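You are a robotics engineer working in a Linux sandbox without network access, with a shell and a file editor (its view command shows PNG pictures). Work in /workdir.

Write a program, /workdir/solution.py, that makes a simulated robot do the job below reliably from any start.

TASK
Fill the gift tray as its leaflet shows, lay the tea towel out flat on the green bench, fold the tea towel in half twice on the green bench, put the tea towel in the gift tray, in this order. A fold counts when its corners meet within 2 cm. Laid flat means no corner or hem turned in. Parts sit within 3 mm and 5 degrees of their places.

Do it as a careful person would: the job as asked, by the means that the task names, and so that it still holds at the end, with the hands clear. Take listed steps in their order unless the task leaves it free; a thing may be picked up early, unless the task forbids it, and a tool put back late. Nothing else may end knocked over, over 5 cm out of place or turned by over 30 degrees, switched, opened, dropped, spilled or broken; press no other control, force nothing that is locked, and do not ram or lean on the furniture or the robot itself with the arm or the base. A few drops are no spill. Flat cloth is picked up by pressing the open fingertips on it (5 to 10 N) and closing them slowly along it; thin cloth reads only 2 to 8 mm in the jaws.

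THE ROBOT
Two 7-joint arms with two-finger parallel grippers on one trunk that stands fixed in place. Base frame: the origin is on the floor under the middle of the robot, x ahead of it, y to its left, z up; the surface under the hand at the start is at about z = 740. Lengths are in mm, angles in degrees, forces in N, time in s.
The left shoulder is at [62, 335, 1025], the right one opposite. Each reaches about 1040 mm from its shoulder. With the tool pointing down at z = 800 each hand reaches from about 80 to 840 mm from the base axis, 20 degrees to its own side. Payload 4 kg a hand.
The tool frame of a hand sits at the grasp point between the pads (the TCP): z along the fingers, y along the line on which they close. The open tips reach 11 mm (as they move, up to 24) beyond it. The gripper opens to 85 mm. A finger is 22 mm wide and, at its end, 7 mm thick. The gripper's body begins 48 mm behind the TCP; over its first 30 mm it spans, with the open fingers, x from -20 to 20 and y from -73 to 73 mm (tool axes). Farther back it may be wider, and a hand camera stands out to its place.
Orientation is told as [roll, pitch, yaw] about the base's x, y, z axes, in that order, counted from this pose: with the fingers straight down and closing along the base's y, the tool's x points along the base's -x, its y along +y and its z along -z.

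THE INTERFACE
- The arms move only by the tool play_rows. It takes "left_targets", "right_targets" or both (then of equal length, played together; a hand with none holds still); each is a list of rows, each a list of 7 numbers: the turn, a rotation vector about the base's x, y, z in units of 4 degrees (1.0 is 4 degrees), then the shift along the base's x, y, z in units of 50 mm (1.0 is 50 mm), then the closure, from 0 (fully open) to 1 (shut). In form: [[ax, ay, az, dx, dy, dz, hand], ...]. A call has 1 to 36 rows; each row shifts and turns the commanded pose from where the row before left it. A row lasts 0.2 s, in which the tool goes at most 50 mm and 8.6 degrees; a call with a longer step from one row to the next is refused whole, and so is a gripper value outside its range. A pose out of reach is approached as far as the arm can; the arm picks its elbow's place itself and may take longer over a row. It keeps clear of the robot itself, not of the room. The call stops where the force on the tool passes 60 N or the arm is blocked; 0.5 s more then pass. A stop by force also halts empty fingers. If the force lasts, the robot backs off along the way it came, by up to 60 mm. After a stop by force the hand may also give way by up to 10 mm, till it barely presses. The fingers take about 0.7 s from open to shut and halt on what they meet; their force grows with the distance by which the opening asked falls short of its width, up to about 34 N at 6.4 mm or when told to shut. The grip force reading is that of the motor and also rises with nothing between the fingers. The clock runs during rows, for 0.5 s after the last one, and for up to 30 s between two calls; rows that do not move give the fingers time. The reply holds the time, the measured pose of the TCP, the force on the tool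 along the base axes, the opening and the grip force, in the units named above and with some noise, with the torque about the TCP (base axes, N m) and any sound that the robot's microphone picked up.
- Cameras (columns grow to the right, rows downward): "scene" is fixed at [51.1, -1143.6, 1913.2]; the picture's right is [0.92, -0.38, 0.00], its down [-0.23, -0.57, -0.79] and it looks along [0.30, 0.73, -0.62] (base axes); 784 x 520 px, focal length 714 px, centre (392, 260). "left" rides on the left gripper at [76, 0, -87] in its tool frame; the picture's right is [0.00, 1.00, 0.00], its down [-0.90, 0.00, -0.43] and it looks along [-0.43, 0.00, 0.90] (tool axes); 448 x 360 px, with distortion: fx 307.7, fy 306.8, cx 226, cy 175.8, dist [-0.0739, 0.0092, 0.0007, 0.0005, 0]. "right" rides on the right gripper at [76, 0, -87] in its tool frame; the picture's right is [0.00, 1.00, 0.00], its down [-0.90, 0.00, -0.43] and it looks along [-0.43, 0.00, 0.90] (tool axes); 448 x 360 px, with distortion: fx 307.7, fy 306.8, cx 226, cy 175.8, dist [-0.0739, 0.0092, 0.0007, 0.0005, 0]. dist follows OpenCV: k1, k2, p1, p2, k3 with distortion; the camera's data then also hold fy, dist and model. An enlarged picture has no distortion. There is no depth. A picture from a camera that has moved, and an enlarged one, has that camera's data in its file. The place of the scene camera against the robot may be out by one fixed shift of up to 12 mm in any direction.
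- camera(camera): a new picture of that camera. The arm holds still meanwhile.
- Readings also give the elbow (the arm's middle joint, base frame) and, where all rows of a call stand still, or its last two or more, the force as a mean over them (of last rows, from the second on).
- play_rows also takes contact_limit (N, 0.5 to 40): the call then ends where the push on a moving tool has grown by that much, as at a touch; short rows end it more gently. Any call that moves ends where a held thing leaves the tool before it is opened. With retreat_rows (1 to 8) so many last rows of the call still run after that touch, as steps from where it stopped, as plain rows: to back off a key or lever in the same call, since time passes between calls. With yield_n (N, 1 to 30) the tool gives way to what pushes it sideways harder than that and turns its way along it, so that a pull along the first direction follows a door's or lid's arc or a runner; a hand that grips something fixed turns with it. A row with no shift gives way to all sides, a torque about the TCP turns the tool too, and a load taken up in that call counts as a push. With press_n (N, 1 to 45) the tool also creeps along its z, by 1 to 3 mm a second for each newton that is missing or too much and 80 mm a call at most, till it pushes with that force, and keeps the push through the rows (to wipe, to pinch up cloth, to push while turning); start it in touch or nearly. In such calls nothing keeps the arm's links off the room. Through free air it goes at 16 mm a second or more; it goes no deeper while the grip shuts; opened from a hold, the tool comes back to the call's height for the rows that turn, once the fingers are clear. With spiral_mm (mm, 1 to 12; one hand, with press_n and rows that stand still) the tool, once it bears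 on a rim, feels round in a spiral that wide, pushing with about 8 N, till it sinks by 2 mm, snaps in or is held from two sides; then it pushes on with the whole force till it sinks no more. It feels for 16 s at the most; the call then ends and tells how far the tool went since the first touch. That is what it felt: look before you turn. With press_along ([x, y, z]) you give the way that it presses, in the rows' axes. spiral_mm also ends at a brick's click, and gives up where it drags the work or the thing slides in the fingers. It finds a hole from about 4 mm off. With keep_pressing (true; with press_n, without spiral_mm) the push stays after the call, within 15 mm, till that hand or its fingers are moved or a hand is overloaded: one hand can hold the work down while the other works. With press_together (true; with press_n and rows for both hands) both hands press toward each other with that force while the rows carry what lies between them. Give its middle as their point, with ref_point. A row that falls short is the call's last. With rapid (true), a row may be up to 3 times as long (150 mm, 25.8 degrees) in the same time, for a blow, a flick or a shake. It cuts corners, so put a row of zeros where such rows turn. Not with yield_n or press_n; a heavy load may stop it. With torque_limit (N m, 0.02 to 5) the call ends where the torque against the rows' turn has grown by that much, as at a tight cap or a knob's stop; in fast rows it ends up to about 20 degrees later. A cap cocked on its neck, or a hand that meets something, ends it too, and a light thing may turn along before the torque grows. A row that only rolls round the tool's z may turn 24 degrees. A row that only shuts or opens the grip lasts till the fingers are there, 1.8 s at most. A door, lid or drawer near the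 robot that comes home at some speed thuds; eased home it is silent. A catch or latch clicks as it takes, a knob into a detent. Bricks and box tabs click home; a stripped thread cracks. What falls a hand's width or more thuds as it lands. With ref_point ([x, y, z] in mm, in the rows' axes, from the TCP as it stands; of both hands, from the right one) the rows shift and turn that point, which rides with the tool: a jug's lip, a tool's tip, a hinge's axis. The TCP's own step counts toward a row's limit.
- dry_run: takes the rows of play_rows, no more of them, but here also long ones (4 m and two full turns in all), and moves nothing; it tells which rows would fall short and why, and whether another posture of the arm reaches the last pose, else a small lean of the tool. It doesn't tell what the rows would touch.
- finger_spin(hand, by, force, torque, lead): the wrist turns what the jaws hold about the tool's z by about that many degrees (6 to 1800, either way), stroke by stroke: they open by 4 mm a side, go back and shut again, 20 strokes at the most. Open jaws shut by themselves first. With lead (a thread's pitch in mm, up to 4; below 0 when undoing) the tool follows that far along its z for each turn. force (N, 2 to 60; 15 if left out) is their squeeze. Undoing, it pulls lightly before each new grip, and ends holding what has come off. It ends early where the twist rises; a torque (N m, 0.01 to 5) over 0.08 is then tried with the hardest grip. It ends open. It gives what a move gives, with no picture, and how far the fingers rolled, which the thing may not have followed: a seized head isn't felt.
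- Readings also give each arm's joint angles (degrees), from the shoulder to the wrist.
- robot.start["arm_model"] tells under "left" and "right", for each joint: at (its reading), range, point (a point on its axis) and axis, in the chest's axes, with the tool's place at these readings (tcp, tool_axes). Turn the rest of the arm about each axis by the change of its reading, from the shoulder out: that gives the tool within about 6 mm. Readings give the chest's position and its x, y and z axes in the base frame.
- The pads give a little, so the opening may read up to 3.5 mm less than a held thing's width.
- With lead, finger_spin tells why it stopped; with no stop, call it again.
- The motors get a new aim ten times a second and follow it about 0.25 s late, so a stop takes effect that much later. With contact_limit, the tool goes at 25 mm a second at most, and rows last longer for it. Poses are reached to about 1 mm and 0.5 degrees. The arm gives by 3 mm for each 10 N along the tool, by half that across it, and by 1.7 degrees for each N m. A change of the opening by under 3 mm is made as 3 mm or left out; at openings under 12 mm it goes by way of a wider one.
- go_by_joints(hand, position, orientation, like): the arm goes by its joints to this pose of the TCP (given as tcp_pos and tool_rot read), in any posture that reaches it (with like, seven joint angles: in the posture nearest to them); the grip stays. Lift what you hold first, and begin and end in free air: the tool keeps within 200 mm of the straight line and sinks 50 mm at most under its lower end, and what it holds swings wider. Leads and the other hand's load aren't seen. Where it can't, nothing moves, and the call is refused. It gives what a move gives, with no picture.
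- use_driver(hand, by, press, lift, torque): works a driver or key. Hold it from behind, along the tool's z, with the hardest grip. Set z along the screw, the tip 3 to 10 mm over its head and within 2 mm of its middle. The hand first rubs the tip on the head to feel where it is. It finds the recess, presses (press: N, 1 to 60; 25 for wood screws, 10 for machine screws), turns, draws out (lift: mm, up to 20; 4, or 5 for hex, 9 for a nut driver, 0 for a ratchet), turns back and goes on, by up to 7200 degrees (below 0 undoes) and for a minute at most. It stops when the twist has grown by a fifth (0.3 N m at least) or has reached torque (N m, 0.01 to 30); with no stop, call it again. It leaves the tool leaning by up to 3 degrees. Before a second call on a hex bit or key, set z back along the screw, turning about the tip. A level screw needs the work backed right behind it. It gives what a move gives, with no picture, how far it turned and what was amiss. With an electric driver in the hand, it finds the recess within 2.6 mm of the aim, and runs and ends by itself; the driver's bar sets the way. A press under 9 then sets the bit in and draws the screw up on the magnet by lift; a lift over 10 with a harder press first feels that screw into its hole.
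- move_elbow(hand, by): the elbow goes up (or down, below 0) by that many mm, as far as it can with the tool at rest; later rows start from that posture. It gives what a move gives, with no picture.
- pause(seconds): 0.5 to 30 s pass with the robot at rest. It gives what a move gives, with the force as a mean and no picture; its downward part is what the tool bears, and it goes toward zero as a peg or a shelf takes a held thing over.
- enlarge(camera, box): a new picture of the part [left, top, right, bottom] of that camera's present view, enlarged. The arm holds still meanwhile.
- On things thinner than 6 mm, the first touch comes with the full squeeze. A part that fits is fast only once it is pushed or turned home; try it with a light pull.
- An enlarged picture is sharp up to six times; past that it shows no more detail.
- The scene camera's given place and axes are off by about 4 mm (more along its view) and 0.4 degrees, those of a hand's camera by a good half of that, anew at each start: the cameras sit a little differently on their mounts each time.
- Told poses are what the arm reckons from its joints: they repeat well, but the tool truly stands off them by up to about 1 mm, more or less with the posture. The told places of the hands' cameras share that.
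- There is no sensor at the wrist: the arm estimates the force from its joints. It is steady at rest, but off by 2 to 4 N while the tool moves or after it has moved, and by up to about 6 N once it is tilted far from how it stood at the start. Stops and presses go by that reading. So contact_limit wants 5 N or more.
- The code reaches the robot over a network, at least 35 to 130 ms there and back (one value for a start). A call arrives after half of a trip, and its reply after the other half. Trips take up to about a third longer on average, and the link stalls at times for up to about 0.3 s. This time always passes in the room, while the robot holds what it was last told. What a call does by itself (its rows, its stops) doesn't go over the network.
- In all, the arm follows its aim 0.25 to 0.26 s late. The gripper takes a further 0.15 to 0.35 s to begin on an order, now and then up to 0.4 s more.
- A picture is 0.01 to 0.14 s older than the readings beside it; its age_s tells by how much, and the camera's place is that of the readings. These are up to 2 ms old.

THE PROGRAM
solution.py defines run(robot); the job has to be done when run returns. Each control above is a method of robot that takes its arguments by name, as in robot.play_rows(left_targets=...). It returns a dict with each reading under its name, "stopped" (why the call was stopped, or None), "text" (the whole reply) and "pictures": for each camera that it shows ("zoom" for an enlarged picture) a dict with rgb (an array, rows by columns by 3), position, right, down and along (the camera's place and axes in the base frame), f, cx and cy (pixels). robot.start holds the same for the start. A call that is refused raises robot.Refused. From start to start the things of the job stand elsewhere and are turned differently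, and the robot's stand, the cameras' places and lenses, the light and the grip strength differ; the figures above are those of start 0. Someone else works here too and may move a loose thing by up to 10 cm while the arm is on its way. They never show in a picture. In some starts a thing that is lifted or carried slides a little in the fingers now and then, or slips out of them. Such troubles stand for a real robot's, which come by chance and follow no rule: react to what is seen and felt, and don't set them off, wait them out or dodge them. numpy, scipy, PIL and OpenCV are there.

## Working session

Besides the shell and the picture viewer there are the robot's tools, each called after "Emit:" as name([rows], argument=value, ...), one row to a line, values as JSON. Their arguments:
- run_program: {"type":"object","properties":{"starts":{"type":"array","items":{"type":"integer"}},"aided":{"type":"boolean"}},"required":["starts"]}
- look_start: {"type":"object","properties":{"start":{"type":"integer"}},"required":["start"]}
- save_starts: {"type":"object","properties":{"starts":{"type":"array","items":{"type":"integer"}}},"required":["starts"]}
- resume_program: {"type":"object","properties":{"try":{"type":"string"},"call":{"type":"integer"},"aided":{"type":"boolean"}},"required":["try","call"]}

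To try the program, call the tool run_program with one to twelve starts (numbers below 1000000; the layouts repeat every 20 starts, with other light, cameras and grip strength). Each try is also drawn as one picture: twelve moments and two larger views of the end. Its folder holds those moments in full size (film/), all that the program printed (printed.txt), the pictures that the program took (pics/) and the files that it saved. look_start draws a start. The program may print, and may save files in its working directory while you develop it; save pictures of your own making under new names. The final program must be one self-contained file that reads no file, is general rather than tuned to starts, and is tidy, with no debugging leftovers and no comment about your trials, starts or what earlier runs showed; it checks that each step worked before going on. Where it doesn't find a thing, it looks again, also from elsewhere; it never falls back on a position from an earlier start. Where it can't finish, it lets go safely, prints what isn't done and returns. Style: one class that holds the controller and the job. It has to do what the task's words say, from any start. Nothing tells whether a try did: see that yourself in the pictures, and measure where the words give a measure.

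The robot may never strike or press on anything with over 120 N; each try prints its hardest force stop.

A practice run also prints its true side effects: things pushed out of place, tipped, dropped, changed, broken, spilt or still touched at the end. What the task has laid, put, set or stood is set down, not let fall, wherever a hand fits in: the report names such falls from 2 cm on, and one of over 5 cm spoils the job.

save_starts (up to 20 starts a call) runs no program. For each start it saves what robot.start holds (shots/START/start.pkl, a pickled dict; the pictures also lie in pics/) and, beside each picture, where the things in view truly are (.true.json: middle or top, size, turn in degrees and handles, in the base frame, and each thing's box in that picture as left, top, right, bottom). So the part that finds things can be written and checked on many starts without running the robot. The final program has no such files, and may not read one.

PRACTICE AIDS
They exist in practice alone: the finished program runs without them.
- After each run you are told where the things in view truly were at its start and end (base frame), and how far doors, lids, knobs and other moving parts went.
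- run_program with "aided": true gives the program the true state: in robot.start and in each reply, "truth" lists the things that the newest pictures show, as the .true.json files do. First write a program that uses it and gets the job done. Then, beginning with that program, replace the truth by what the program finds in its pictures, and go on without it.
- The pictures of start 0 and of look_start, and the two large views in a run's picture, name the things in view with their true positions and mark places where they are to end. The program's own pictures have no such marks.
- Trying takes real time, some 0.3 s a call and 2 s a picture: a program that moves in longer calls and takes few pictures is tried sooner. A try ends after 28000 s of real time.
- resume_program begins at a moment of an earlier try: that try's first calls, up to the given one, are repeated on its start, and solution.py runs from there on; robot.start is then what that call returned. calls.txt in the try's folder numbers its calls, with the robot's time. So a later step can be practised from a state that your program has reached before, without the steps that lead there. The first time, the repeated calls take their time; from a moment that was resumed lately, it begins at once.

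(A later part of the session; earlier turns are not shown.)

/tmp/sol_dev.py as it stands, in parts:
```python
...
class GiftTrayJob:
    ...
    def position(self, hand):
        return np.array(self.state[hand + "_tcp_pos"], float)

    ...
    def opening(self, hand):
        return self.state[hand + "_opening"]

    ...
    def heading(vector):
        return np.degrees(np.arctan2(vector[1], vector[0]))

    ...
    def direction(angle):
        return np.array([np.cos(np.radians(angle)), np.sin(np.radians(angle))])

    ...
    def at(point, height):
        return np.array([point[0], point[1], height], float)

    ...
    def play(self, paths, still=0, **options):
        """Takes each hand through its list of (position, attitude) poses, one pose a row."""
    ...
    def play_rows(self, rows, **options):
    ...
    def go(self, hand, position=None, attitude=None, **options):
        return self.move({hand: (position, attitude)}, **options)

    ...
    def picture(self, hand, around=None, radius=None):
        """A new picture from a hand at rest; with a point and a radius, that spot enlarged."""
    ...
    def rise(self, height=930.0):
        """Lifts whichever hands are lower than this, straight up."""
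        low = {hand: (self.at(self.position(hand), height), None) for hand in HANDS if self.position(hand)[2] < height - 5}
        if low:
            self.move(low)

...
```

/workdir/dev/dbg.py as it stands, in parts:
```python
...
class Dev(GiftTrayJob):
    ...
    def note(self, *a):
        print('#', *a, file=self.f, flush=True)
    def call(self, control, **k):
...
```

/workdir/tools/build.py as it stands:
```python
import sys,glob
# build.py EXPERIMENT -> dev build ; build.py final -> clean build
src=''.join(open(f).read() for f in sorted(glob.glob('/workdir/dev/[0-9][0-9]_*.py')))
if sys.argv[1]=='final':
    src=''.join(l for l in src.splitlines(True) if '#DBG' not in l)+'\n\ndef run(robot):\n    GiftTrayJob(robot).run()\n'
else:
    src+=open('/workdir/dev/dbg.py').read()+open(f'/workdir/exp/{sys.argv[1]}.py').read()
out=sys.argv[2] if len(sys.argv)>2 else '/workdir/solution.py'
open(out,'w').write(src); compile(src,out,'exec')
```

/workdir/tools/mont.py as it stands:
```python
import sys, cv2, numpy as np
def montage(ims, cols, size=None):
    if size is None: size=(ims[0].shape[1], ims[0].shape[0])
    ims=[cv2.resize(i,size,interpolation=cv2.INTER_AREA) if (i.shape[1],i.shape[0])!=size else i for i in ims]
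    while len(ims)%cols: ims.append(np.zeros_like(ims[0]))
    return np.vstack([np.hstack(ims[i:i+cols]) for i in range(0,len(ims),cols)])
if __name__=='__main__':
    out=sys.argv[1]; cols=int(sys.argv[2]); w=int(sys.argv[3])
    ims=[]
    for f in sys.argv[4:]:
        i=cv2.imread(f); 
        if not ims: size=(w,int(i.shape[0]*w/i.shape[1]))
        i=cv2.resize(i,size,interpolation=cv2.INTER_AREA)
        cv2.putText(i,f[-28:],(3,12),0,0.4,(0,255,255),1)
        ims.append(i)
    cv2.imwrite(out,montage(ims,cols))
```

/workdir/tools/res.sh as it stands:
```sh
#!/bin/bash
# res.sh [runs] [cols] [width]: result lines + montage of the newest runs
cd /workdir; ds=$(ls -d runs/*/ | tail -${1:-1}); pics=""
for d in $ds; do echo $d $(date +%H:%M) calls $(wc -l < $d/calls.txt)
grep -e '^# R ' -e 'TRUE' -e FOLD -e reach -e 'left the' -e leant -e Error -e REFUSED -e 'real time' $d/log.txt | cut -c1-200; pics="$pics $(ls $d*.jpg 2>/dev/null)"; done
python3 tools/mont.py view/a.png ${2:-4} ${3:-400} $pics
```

Emit:
resume_program(try="039_start7", call=329, aided=true)

```text
start 7: the program ran to its end; ended at 473 s after 24 calls; force stops 0; side effects: none; picture: runs/041_start7/film.png
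truly, at the start (base frame, mm): gift tray middle [419.0, 304.0, 755.0], turned -96.0 degrees; candle tin middle [538.0, 96.0, 761.0], turned -69.0 degrees; match jar middle [608.0, 135.0, 769.0], turned -74.0 degrees; beeswax votive middle [452.0, 69.0, 765.0], turned 117.0 degrees; tin lid middle [286.0, 15.0, 746.0], turned -87.0 degrees; jar cork middle [370.0, 39.0, 751.0], turned 32.0 degrees; tea towel middle [380.0, -123.0, 761.0], its own corners [[476.0, -21.0, 751.0], [485.0, -76.0, 746.0], [312.0, -248.0, 741.0], [407.0, -42.0, 762.0]], 21% lying open; green bench top [588.0, -244.0, 740.0], turned -90.0 degrees; gift tray top [422.0, 342.0, 744.0], turned -96.0 degrees; gift tray leaflet middle [761.0, 136.0, 873.0], turned -94.0 degrees
truly, at the end (base frame, mm): gift tray middle [419.0, 304.0, 755.0], turned -96.0 degrees; candle tin middle [491.0, 201.0, 769.0], turned -69.0 degrees; match jar middle [406.0, 209.0, 777.0], turned -74.0 degrees; beeswax votive middle [325.0, 217.0, 773.0], turned 117.0 degrees; tin lid middle [491.0, 201.0, 787.0], turned -87.0 degrees; jar cork middle [406.0, 209.0, 808.0], turned 32.0 degrees; tea towel middle [385.0, 361.0, 758.0], its own corners [[224.0, 388.0, 741.0], [285.0, 302.0, 757.0], [321.0, 299.0, 745.0], [309.0, 424.0, 745.0]], 29% lying open; green bench top [588.0, -244.0, 740.0], turned -90.0 degrees; gift tray top [423.0, 342.0, 744.0], turned -96.0 degrees; yellow t-shirt middle [472.0, -568.0, 775.0], its own corners (two of the hem, then the upper outer ends) [[392.0, -564.0, 743.0], [468.0, -546.0, 742.0], [490.0, -667.0, 741.0], [412.0, -496.0, 743.0]], the middle of its top edge [565.0, -621.0, 742.0], 17% lying open; gift tray leaflet middle [761.0, 136.0, 873.0], turned -94.0 degrees
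```

```bash
cd /workdir && tools/res.sh 2 5 320
```

```text
runs/040_start7/ 21:23 calls 352
# R spine 0 7.9 [[576, 109, 746], [579, 104, 745], [582, 92, 753], [578, 105, 747]]
# TRUE towel [[457, -16, 759], [567, 40, 827], [550, 47, 860], [477, 86, 781]] 0.12 1060.0
[16 t461]  L p[324.1 351.3 964.5] a[84 -2 14] F[1.3 0.6 0.0] o2.4 g10.6 j3=-59 j7=77 ey=438 the left upper arm leant on something, up to 57 N | hardest press of base, trunk or arm so far: 57 N
# TRUE towel [[327, 327, 745], [265, 426, 744], [245, 414, 774], [256, 283, 741]] 0.13 954.0
[18 t462]  L p[328.4 352.5 963.3] a[84 -2 14] F[1.2 -1.3 -0.4] o2.4 g10.2 j3=-59 j7=76 ey=436 the left upper arm leant on something, up to 65 N | hardest press of base, trunk or arm so far: 61 N | sto
[19 t464]  L p[340.7 352.1 958.4] a[84 -4 12] F[1.8 -2.0 0.7] o2.4 g10.2 j3=-57 j7=74 ey=437 the left upper arm leant on something, up to 68 N | hardest press of base, trunk or arm so far: 65 N | stop
# TRUE towel [[327, 327, 745], [269, 427, 742], [257, 419, 773], [256, 285, 741]] 0.14 949.0
[21 t466]  L p[387.1 348.0 1009.8] a[84 -4 12] F[3.1 -1.7 -1.3] o20.4 g0.0 j3=-56 j7=74 ey=438 the left upper arm leant on something, up to 56 N | hardest press of base, trunk or arm so far: 65 N | st
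[22 t468]  L p[391.2 346.4 1007.8] a[84 -3 11] F[1.7 -1.7 0.6] o20.4 g0.1 j3=-52 j7=76 ey=426 the left upper arm leant on something, up to 66 N | hardest press of base, trunk or arm so far: 65 N | sto
# TRUE towel [[326, 328, 745], [261, 434, 760], [256, 418, 793], [256, 279, 746]] 0.25 794.0
# R TRAY 23 [125.2 146.7  85.5  37.  123.7 155.7]
# real time 138
runs/041_start7/ 21:23 calls 353
# R spine 1 2.4 [[578, 110, 746], [581, 105, 745], [585, 89, 755], [581, 106, 747]]
# TRUE towel [[498, -26, 770], [555, 50, 825], [560, 67, 861], [432, -2, 790]] 0.12 1061.0
# TRUE towel [[212, 408, 668], [242, 338, 741], [275, 320, 750], [321, 431, 745]] 0.15 949.0
[18 t460]  L p[373.6 346.1 918.6] a[84 -1 17] F[3.2 0.9 0.1] o2.4 g10.2 j3=-39 j7=77 ey=426 the left upper arm leant on something, up to 56 N | hardest press of base, trunk or arm so far: 54 N | stops
# TRUE towel [[222, 390, 741], [281, 302, 771], [321, 300, 745], [311, 425, 745]] 0.29 792.0
# TRUE towel [[224, 388, 741], [285, 302, 757], [321, 299, 745], [309, 424, 745]] 0.29 787.0
# R TRAY 24 [106.6 125.6  92.4  38.1 131.7 124.9]
# real time 201
```

View /workdir/view/a.png

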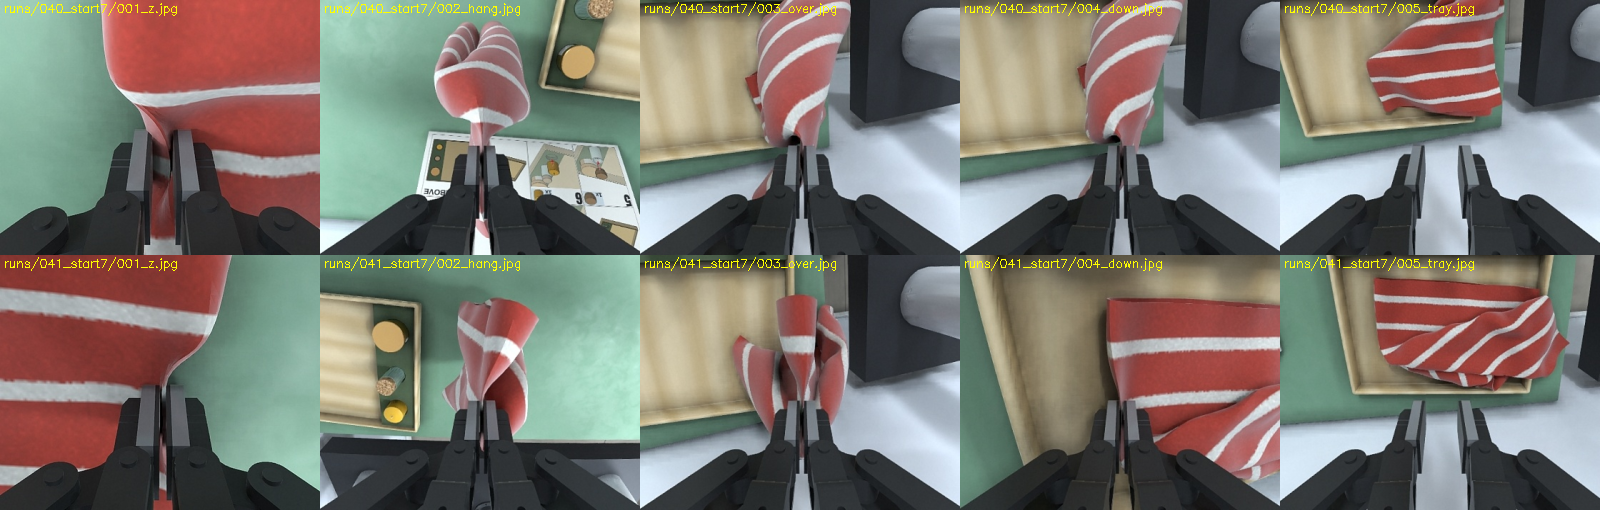

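```bash
cd /workdir && cat >> dev/dbg.py <<'E'
def _lpinch(self, goals, force=8, n=8):
    """goals: hand -> (hem point, inward, yaw, width, inner, stay, lean)"""
    att = {h: self.lean_att((g[2], 0, 0), -g[1], g[6]) for h, g in goals.items()}
    pos = {h: g[0] + (g[4] - g[3] / 2) * g[1] for h, g in goals.items()}
    w = next(iter(goals.values()))[3]
    for h, g in goals.items(): self.closure[h] = 1 - g[3] / 85
    self.tips({h: (self.at(pos[h], 820.0), att[h]) for h in goals}, w)
    self.tips({h: (self.at(pos[h], 775.0), att[h]) for h in goals}, w, still=1)
    self.tips({h: (self.at(pos[h], 743.5 + (g[3] / 2 + 7) * np.sin(np.radians(g[6]))), att[h]) for h, g in goals.items()}, w, step=12)
    self.play({h: [] for h in goals}, still=3, press_n=force, press_along=[0, 0, -1])
    rows = {}
    for h, (p, u, y, w, i, stay, lean) in goals.items():
        ws = np.r_[np.linspace(w, 8, n), 0, 0, 0, 0]; d = -np.diff(np.r_[w, ws]) / 2
        rows[h] = [[0, 0, 0, *(a * stay * u / 50), -a * np.sin(np.radians(lean)) / 50, 1 - b / 85] for a, b in zip(d, ws)]
        self.closure[h] = 1.0
    self.play_rows(rows, press_n=force, press_along=[0, 0, -1])
Dev.lpinch = _lpinch
E
cat > exp/f9.py <<'E'
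def experiment(j):
    j.resume(); v=j.variant(); L=['left']; Z=(84,90,364,315)
    c=j.corners(); k=c[:,:2].mean(0)
    j.go('right',(470,-400,1050),(-90,0,0))
    e=j.direction(91.5); f=np.array([e[1],-e[0]])
    j.picture('left'); t = j.truth.get('gift tray') or dict(yaw=-96,centre=[419,304]); a = j.direction(t['yaw']); mid = np.array(t['centre'][:2]) - 38 * a
    g = np.array([-a[1], a[0]]); g *= np.sign(g[0])
    j.go('left',(480,-60,950),(0,0,0))
    j.lpinch({'left':(k-70*f-210*e,e,j.heading(f),(52,52)[v%2],(40,40)[v%2],0,(8,16)[v%2])})
    j.zoom('left', box=Z); j.note('R spine', v, j.opening('left'), (j.tc()-c).astype(int).tolist(), j.tip('left'), j.state['left_wrist_force'])
    j.by(L,(0,0,30),step=10,still=2); j.zoom('left', box=Z); j.note('R lifted',j.opening('left'), (j.tc()-c).astype(int).tolist())
    if j.opening('left')<3.3: return
    p = j.position('left')
    j.go('left', j.at(p[:2] + 50 * e, 880), (0,0,0), step=25); j.go('left', j.at(p[:2] + 130 * e, 1070), step=25, still=2)
    j.snap('hang', L)
    yaw = j.heading(g) + 90
    j.tips({'left': (j.at(mid, 1045), (yaw,0,0))}, step=20)
    j.call('move_elbow',hand='left',by=200)
    j.tips({'left': (j.at(mid - 165 * g, 1000), j.lean_att((yaw,0,0), g, 20))}, step=15, still=3)
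    j.tips({'left': (j.at(mid - 165 * g, 942), None)}, step=15, still=2)
    j.tips({'left': (j.at(mid - 105 * g, 935), None)}, step=12)
    j.snap('over', L)
    j.tips({'left': (j.at(mid + 65 * g, 765), j.lean_att((yaw,0,0), g, 25))}, step=14)
    j.tips({'left': (j.at(mid + 80 * g, 757),None)}, step=6, still=1)
    j.snap('down', L)
    j.let_go(L, g); j.rise(900)
    j.go('left', j.at(mid + (0, 10), 980), (yaw, 0, 0), still=2)
    c = j.snap('tray', L); j.note('R TRAY', j.n, j.spread(c))
E
python3 tools/build.py f9; rm -rf tmp_v/*
```

```text
(no output)
```

Emit:
resume_program(try="039_start7", call=329, aided=true)

```text
start 7: the program ran to its end; ended at 454 s after 12 calls; force stops 0; side effects: gift towel is still touched; picture: runs/042_start7/film.png
truly, at the start (base frame, mm): gift tray middle [419.0, 304.0, 755.0], turned -96.0 degrees; candle tin middle [538.0, 96.0, 761.0], turned -69.0 degrees; match jar middle [608.0, 135.0, 769.0], turned -74.0 degrees; beeswax votive middle [452.0, 69.0, 765.0], turned 117.0 degrees; tin lid middle [286.0, 15.0, 746.0], turned -87.0 degrees; jar cork middle [370.0, 39.0, 751.0], turned 32.0 degrees; tea towel middle [380.0, -123.0, 761.0], its own corners [[476.0, -21.0, 751.0], [485.0, -76.0, 746.0], [312.0, -248.0, 741.0], [407.0, -42.0, 762.0]], 21% lying open; green bench top [588.0, -244.0, 740.0], turned -90.0 degrees; gift tray top [422.0, 342.0, 744.0], turned -96.0 degrees; gift tray leaflet middle [761.0, 136.0, 873.0], turned -94.0 degrees
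truly, at the end (base frame, mm): gift tray middle [419.0, 304.0, 755.0], turned -96.0 degrees; candle tin middle [491.0, 201.0, 769.0], turned -69.0 degrees; match jar middle [406.0, 209.0, 777.0], turned -74.0 degrees; beeswax votive middle [325.0, 217.0, 773.0], turned 117.0 degrees; tin lid middle [491.0, 201.0, 787.0], turned -87.0 degrees; jar cork middle [406.0, 209.0, 808.0], turned 32.0 degrees; tea towel middle [513.0, -2.0, 747.0], its own corners [[576.0, 109.0, 747.0], [579.0, 105.0, 746.0], [587.0, 82.0, 754.0], [578.0, 105.0, 747.0]], 27% lying open; green bench top [588.0, -244.0, 740.0], turned -90.0 degrees; gift tray top [423.0, 342.0, 744.0], turned -96.0 degrees; yellow t-shirt middle [472.0, -568.0, 775.0], its own corners (two of the hem, then the upper outer ends) [[392.0, -564.0, 743.0], [468.0, -546.0, 742.0], [490.0, -667.0, 741.0], [412.0, -496.0, 743.0]], the middle of its top edge [565.0, -621.0, 742.0], 17% lying open; gift tray leaflet middle [761.0, 136.0, 873.0], turned -94.0 degrees
```

Emit:
resume_program(try="039_start7", call=329, aided=true)

```text
start 7: the program ran to its end; ended at 450 s after 12 calls; force stops 0; side effects: gift towel is still touched; picture: runs/043_start7/film.png
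truly, at the start (base frame, mm): gift tray middle [419.0, 304.0, 755.0], turned -96.0 degrees; candle tin middle [538.0, 96.0, 761.0], turned -69.0 degrees; match jar middle [608.0, 135.0, 769.0], turned -74.0 degrees; beeswax votive middle [452.0, 69.0, 765.0], turned 117.0 degrees; tin lid middle [286.0, 15.0, 746.0], turned -87.0 degrees; jar cork middle [370.0, 39.0, 751.0], turned 32.0 degrees; tea towel middle [380.0, -123.0, 761.0], its own corners [[476.0, -21.0, 751.0], [485.0, -76.0, 746.0], [312.0, -248.0, 741.0], [407.0, -42.0, 762.0]], 21% lying open; green bench top [588.0, -244.0, 740.0], turned -90.0 degrees; gift tray top [422.0, 342.0, 744.0], turned -96.0 degrees; gift tray leaflet middle [761.0, 136.0, 873.0], turned -94.0 degrees
truly, at the end (base frame, mm): gift tray middle [419.0, 304.0, 755.0], turned -96.0 degrees; candle tin middle [491.0, 201.0, 769.0], turned -69.0 degrees; match jar middle [406.0, 209.0, 777.0], turned -74.0 degrees; beeswax votive middle [325.0, 217.0, 773.0], turned 117.0 degrees; tin lid middle [491.0, 201.0, 787.0], turned -87.0 degrees; jar cork middle [406.0, 209.0, 808.0], turned 32.0 degrees; tea towel middle [511.0, -4.0, 747.0], its own corners [[575.0, 107.0, 746.0], [578.0, 102.0, 745.0], [577.0, 88.0, 751.0], [573.0, 96.0, 746.0]], 24% lying open; green bench top [588.0, -244.0, 740.0], turned -90.0 degrees; gift tray top [423.0, 342.0, 744.0], turned -96.0 degrees; yellow t-shirt middle [472.0, -568.0, 775.0], its own corners (two of the hem, then the upper outer ends) [[392.0, -564.0, 743.0], [468.0, -546.0, 742.0], [490.0, -667.0, 741.0], [412.0, -496.0, 743.0]], the middle of its top edge [565.0, -621.0, 742.0], 17% lying open; gift tray leaflet middle [761.0, 136.0, 873.0], turned -94.0 degrees
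```

```bash
cd /workdir && tools/res.sh 2 6 270; grep -h move_elbow runs/04[23]*/log.txt | cut -c1-250
```

```text
runs/042_start7/ 21:31 calls 341
# R spine 0 7.9 [[0, -1, 0], [0, -1, 0], [3, -11, 5], [-1, -1, 0]] [515.4 -94.7 742. ] [1.5, -0.7, 8.0]
# R lifted 2.4 [[0, -1, 1], [0, 0, 1], [5, -16, 4], [-1, -1, 0]]
# real time 109
runs/043_start7/ 21:31 calls 341
# R spine 1 7.9 [[-1, -3, 0], [-1, -3, 0], [-5, -10, 0], [-5, -10, -1]] [516.2 -95.2 742.5] [0.5, -3.2, 8.7]
# R lifted 2.9 [[-1, -3, 0], [-1, -3, 0], [-5, -10, 1], [-6, -10, -1]]
# real time 45
```

View /workdir/view/a.png

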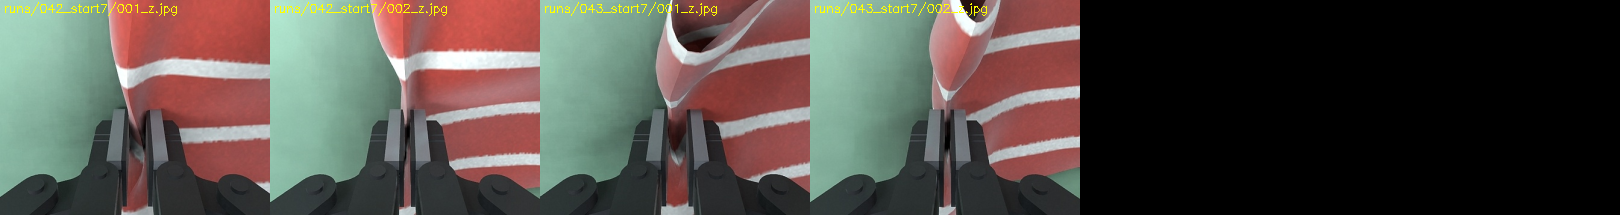

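```bash
cd /workdir; ls; wc -l dev/*.py; cat dev/10_head.py dev/20_arms.py
```

```text
dev
exp
pics
runs
shots
solution.py
start0
tmp_v
tools
view
   53 dev/10_head.py
  142 dev/20_arms.py
  288 dev/30_see.py
   83 dev/40_room.py
  230 dev/50_fill.py
   53 dev/base0.py
  294 dev/dbg.py
 1143 total
"""Fill the gift tray, then spread the tea towel, fold it twice and lay it in the tray.

Lengths are in mm and angles in degrees, in the robot's base frame. A hand's attitude is
(yaw, tilt, lean): a turn about the vertical, about the line on which the fingers close and
across that line. All seeing is done with the cameras on the hands.
"""
from collections import namedtuple

import cv2
import numpy as np
from scipy import ndimage, optimize
from scipy.spatial.transform import Rotation

BENCH = 740.0
HANDS = ("left", "right")
SHOULDER = {"left": np.array([62.0, 335.0, 1025.0]), "right": np.array([62.0, -335.0, 1025.0])}
CAMERA = np.array([76.0, 0.0, -87.0])  # in the tool frame
CAMERA_PITCH = 25.5
WRIST = 309.0  # from the TCP back to the wrist's bend
FULL_OPENING = 85.0
TIP_FRONT = 8.7  # where the camera sees the fingertips' rounded front edge, along the tool's x
HOME = {  # position, attitude and joint angles
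    "left": ((450.0, 240.0, 1110.0), (90.0, 0.0, 0.0), (22.0, 11.0, 12.0, 84.0, -2.0, 85.0, 77.0)),
    "right": ((470.0, -170.0, 1110.0), (-90.0, 0.0, 0.0), (24.0, 16.0, 0.0, 78.0, 0.0, 86.0, 66.0)),
}
DOWN = np.diag([-1.0, 1.0, -1.0])
UP = np.array([0.0, 0.0, 1.0])

# The map of the bench: cell [i, j] lies at MAP_ORIGIN + CELL * (i, j).
MAP_ORIGIN, MAP_SHAPE, CELL = np.array([140.0, -720.0]), (430, 690), 2.0

# A tint is (log red/green, log blue/green) less that of the bench.
WOOD = (0.38, -0.08)

# rings: (radius, depth under the top) of the edges seen from above; grip: how far the
# fingertips come down the side; spot: radius and depth of the patch that has the tint.
Part = namedtuple("Part", "radius height grip rings tint spot")
PARTS = {
    "tin": Part(25.0, 42.0, 19.0, ((25.0, 0.0),), (0.26, 0.10), (22.0, 3.0)),
    "lid": Part(28.5, 12.0, 9.0, ((28.0, 0.3),), (0.50, -0.30), (26.0, 0.0)),
    "jar": Part(17.0, 58.0, 24.0, ((17.0, 0.3), (14.5, 0.3)), (0.85, 0.14), (9.0, 12.0)),
    "cork": Part(16.5, 22.0, 9.0, ((16.2, 0.3), (16.5, 11.0)), (0.45, -0.12), (14.0, 3.0)),
    "votive": Part(20.0, 40.0, 21.0, ((20.0, 0.0),), (0.46, -0.82), (18.0, 10.0)),
}

# The tray's first axis points from its middle to the insert with the wells.
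TRAY_HALF, TRAY_HEIGHT, TRAY_FLOOR, INSERT_TOP, INSERT_EDGE = 140.0, 30.0, 4.0, 22.0, 60.0
WELLS = {"tin": ((97.0, 81.0), 26.3), "jar": ((97.0, -4.5), 17.7), "votive": ((97.0, -85.0), 21.2)}
CHAMFER = 1.6

# The leaflet's steps: a part, the well it goes to, and for a closure the part that it is pressed on.
STEPS = (("tin", "tin", None), ("lid", "tin", "tin"), ("jar", "jar", None), ("cork", "jar", "jar"), ("votive", "votive", None))
SEAT = {"tin": 8.0, "lid": 41.0, "jar": 8.0, "cork": 56.0, "votive": 8.0}  # each part's foot over the bench when it is home


class Failed(Exception):
    """A step that could not be done."""


class GiftTrayJob:
    def __init__(self, robot):
        self.robot = robot
        self.state = robot.start
        self.closure = {hand: 0.0 for hand in HANDS}
        self.mount_error = {hand: np.zeros(3) for hand in HANDS}
        self.bench_tint = {}
        self.grid = MAP_ORIGIN + CELL * np.stack(np.indices(MAP_SHAPE), -1)
        self.places = {}
        self.placed = []
        self.load = np.zeros((0, 3))
        self.clicked = False
        self.tray = None
        self.heights = None

    # ------------------------------------------------------------------ moving

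    def call(self, control, **arguments):
        reply = getattr(self.robot, control)(**arguments)
        if "left_tcp_pos" in reply:
            self.state = reply
            self.clicked |= any(word in str(reply.get("heard", "")) for word in ("snap", "click"))
        return reply

    def position(self, hand):
        return np.array(self.state[hand + "_tcp_pos"], float)

    def axes(self, hand):
        return Rotation.from_euler("xyz", self.state[hand + "_tool_rot"], degrees=True).as_matrix() @ DOWN

    def attitude(self, hand):
        return np.array(self.state[hand + "_tool_rot"][::-1], float)

    def opening(self, hand):
        return self.state[hand + "_opening"]

    @staticmethod
    def axes_of(attitude):
        return Rotation.from_euler("xyz", np.asarray(attitude, float)[..., ::-1], degrees=True).as_matrix() @ DOWN

    @staticmethod
    def wrap(angle):
        return (angle + 180.0) % 360.0 - 180.0

    @staticmethod
    def heading(vector):
        return np.degrees(np.arctan2(vector[1], vector[0]))

    @staticmethod
    def direction(angle):
        return np.array([np.cos(np.radians(angle)), np.sin(np.radians(angle))])

    @staticmethod
    def unit(vector):
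        return np.asarray(vector, float) / max(np.linalg.norm(vector), 1e-9)

    @staticmethod
    def at(point, height):
        return np.array([point[0], point[1], height], float)

    @staticmethod
    def other(hand):
        return "right" if hand == "left" else "left"

    def free_yaw(self, hand, position, yaw):
        """The yaw counted from the middle of the range that the last joint has at this place."""
        middle = self.heading(position[:2] - SHOULDER[hand][:2]) + (192.0 if hand == "left" else -192.0)
        return self.wrap(yaw - middle)

    def yaw_change(self, hand, position, yaw):
        """The turn that leads to this yaw at this place and keeps the last joint in its range."""
        here, now = self.position(hand), self.attitude(hand)[0]
        swing = self.wrap(self.heading(position[:2] - SHOULDER[hand][:2]) - self.heading(here[:2] - SHOULDER[hand][:2]))
        joint = self.state[hand + "_joint angles"][6] * (-1.0 if hand == "left" else 1.0)
        turns = self.wrap(yaw - now) + np.array([0.0, -360.0, 360.0])
        return turns[np.argmin(np.maximum(np.abs(joint + turns - swing), 160.0) + 0.01 * np.abs(turns))]

    def reaches(self, hand, position, attitude):
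        """Whether the arm has this pose well within its range."""
        wrist = position - WRIST * self.axes_of(attitude)[:, 2] - SHOULDER[hand]
        return 265.0 < np.linalg.norm(wrist) < 715.0 and abs(self.free_yaw(hand, position, attitude[0])) < 145.0

    def play(self, paths, still=0, **options):
        """Takes each hand through its list of (position, attitude) poses, one pose a row."""
        rows = {}
        for hand, path in paths.items():
            position, axes, rows[hand] = self.position(hand), self.axes(hand), []
            for target, attitude in path:
                turned = self.axes_of(attitude)
                turn = np.degrees(Rotation.from_matrix(turned @ axes.T).as_rotvec())
                rows[hand].append([*(turn / 4.0), *((target - position) / 50.0), self.closure[hand]])
                position, axes = target, turned
            rows[hand] += [[0.0] * 6 + [self.closure[hand]]] * still
        return self.play_rows(rows, **options)

    def play_rows(self, rows, **options):
        count = len(next(iter(rows.values())))
        size = int(np.ceil(count / np.ceil(count / 36)))
        for first in range(0, count, size):
            targets = {hand + "_targets": np.array(part[first:first + size], float).tolist() for hand, part in rows.items()}
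            reply = self.call("play_rows", **targets, **options)
            if reply["stopped"]:
                break
        return reply

    def move(self, goals, step=45.0, still=0, **options):
        """Moves the hands together on straight lines; a goal is (position, attitude), None keeps either."""
        spans, count = {}, 1
        for hand, (position, attitude) in goals.items():
            here, now = self.position(hand), self.attitude(hand)
            position = here if position is None else np.asarray(position, float)
            turn = np.zeros(3)
            if attitude is not None:
                turn = np.array([self.yaw_change(hand, position, attitude[0]), *(np.array(attitude[1:]) - now[1:])])
            spans[hand] = here, position - here, now, turn
            sweep = np.hypot(abs(turn[0]) + 0.5 * abs(turn[2]), np.abs(turn[1:]).sum())
            count = max(count, int(np.ceil(max(np.linalg.norm(position - here) / step, sweep / 8.0))))
        parts = np.arange(1, count + 1) / count
        paths = {hand: [(here + part * shift, now + part * turn) for part in parts] for hand, (here, shift, now, turn) in spans.items()}
        return self.play(paths, still, **options)

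    def go(self, hand, position=None, attitude=None, **options):
        return self.move({hand: (position, attitude)}, **options)

    def shift(self, hand, by, **options):
        return self.go(hand, self.position(hand) + by, **options)

    def settle(self, *hands):
        return self.play({hand: [] for hand in hands}, still=2)

    def set_opening(self, hands, width, rows=1):
        """Takes the fingers to this width, in as many rows."""
        target = float(np.clip(1.0 - width / FULL_OPENING, 0.0, 1.0))
        steps = {hand: np.linspace(1.0 - min(self.opening(hand) / FULL_OPENING, 1.0), target, rows + 1)[1:] for hand in hands}
        self.closure.update({hand: target for hand in hands})
        return self.play_rows({hand: [[0.0] * 6 + [value] for value in steps[hand]] for hand in hands})
```

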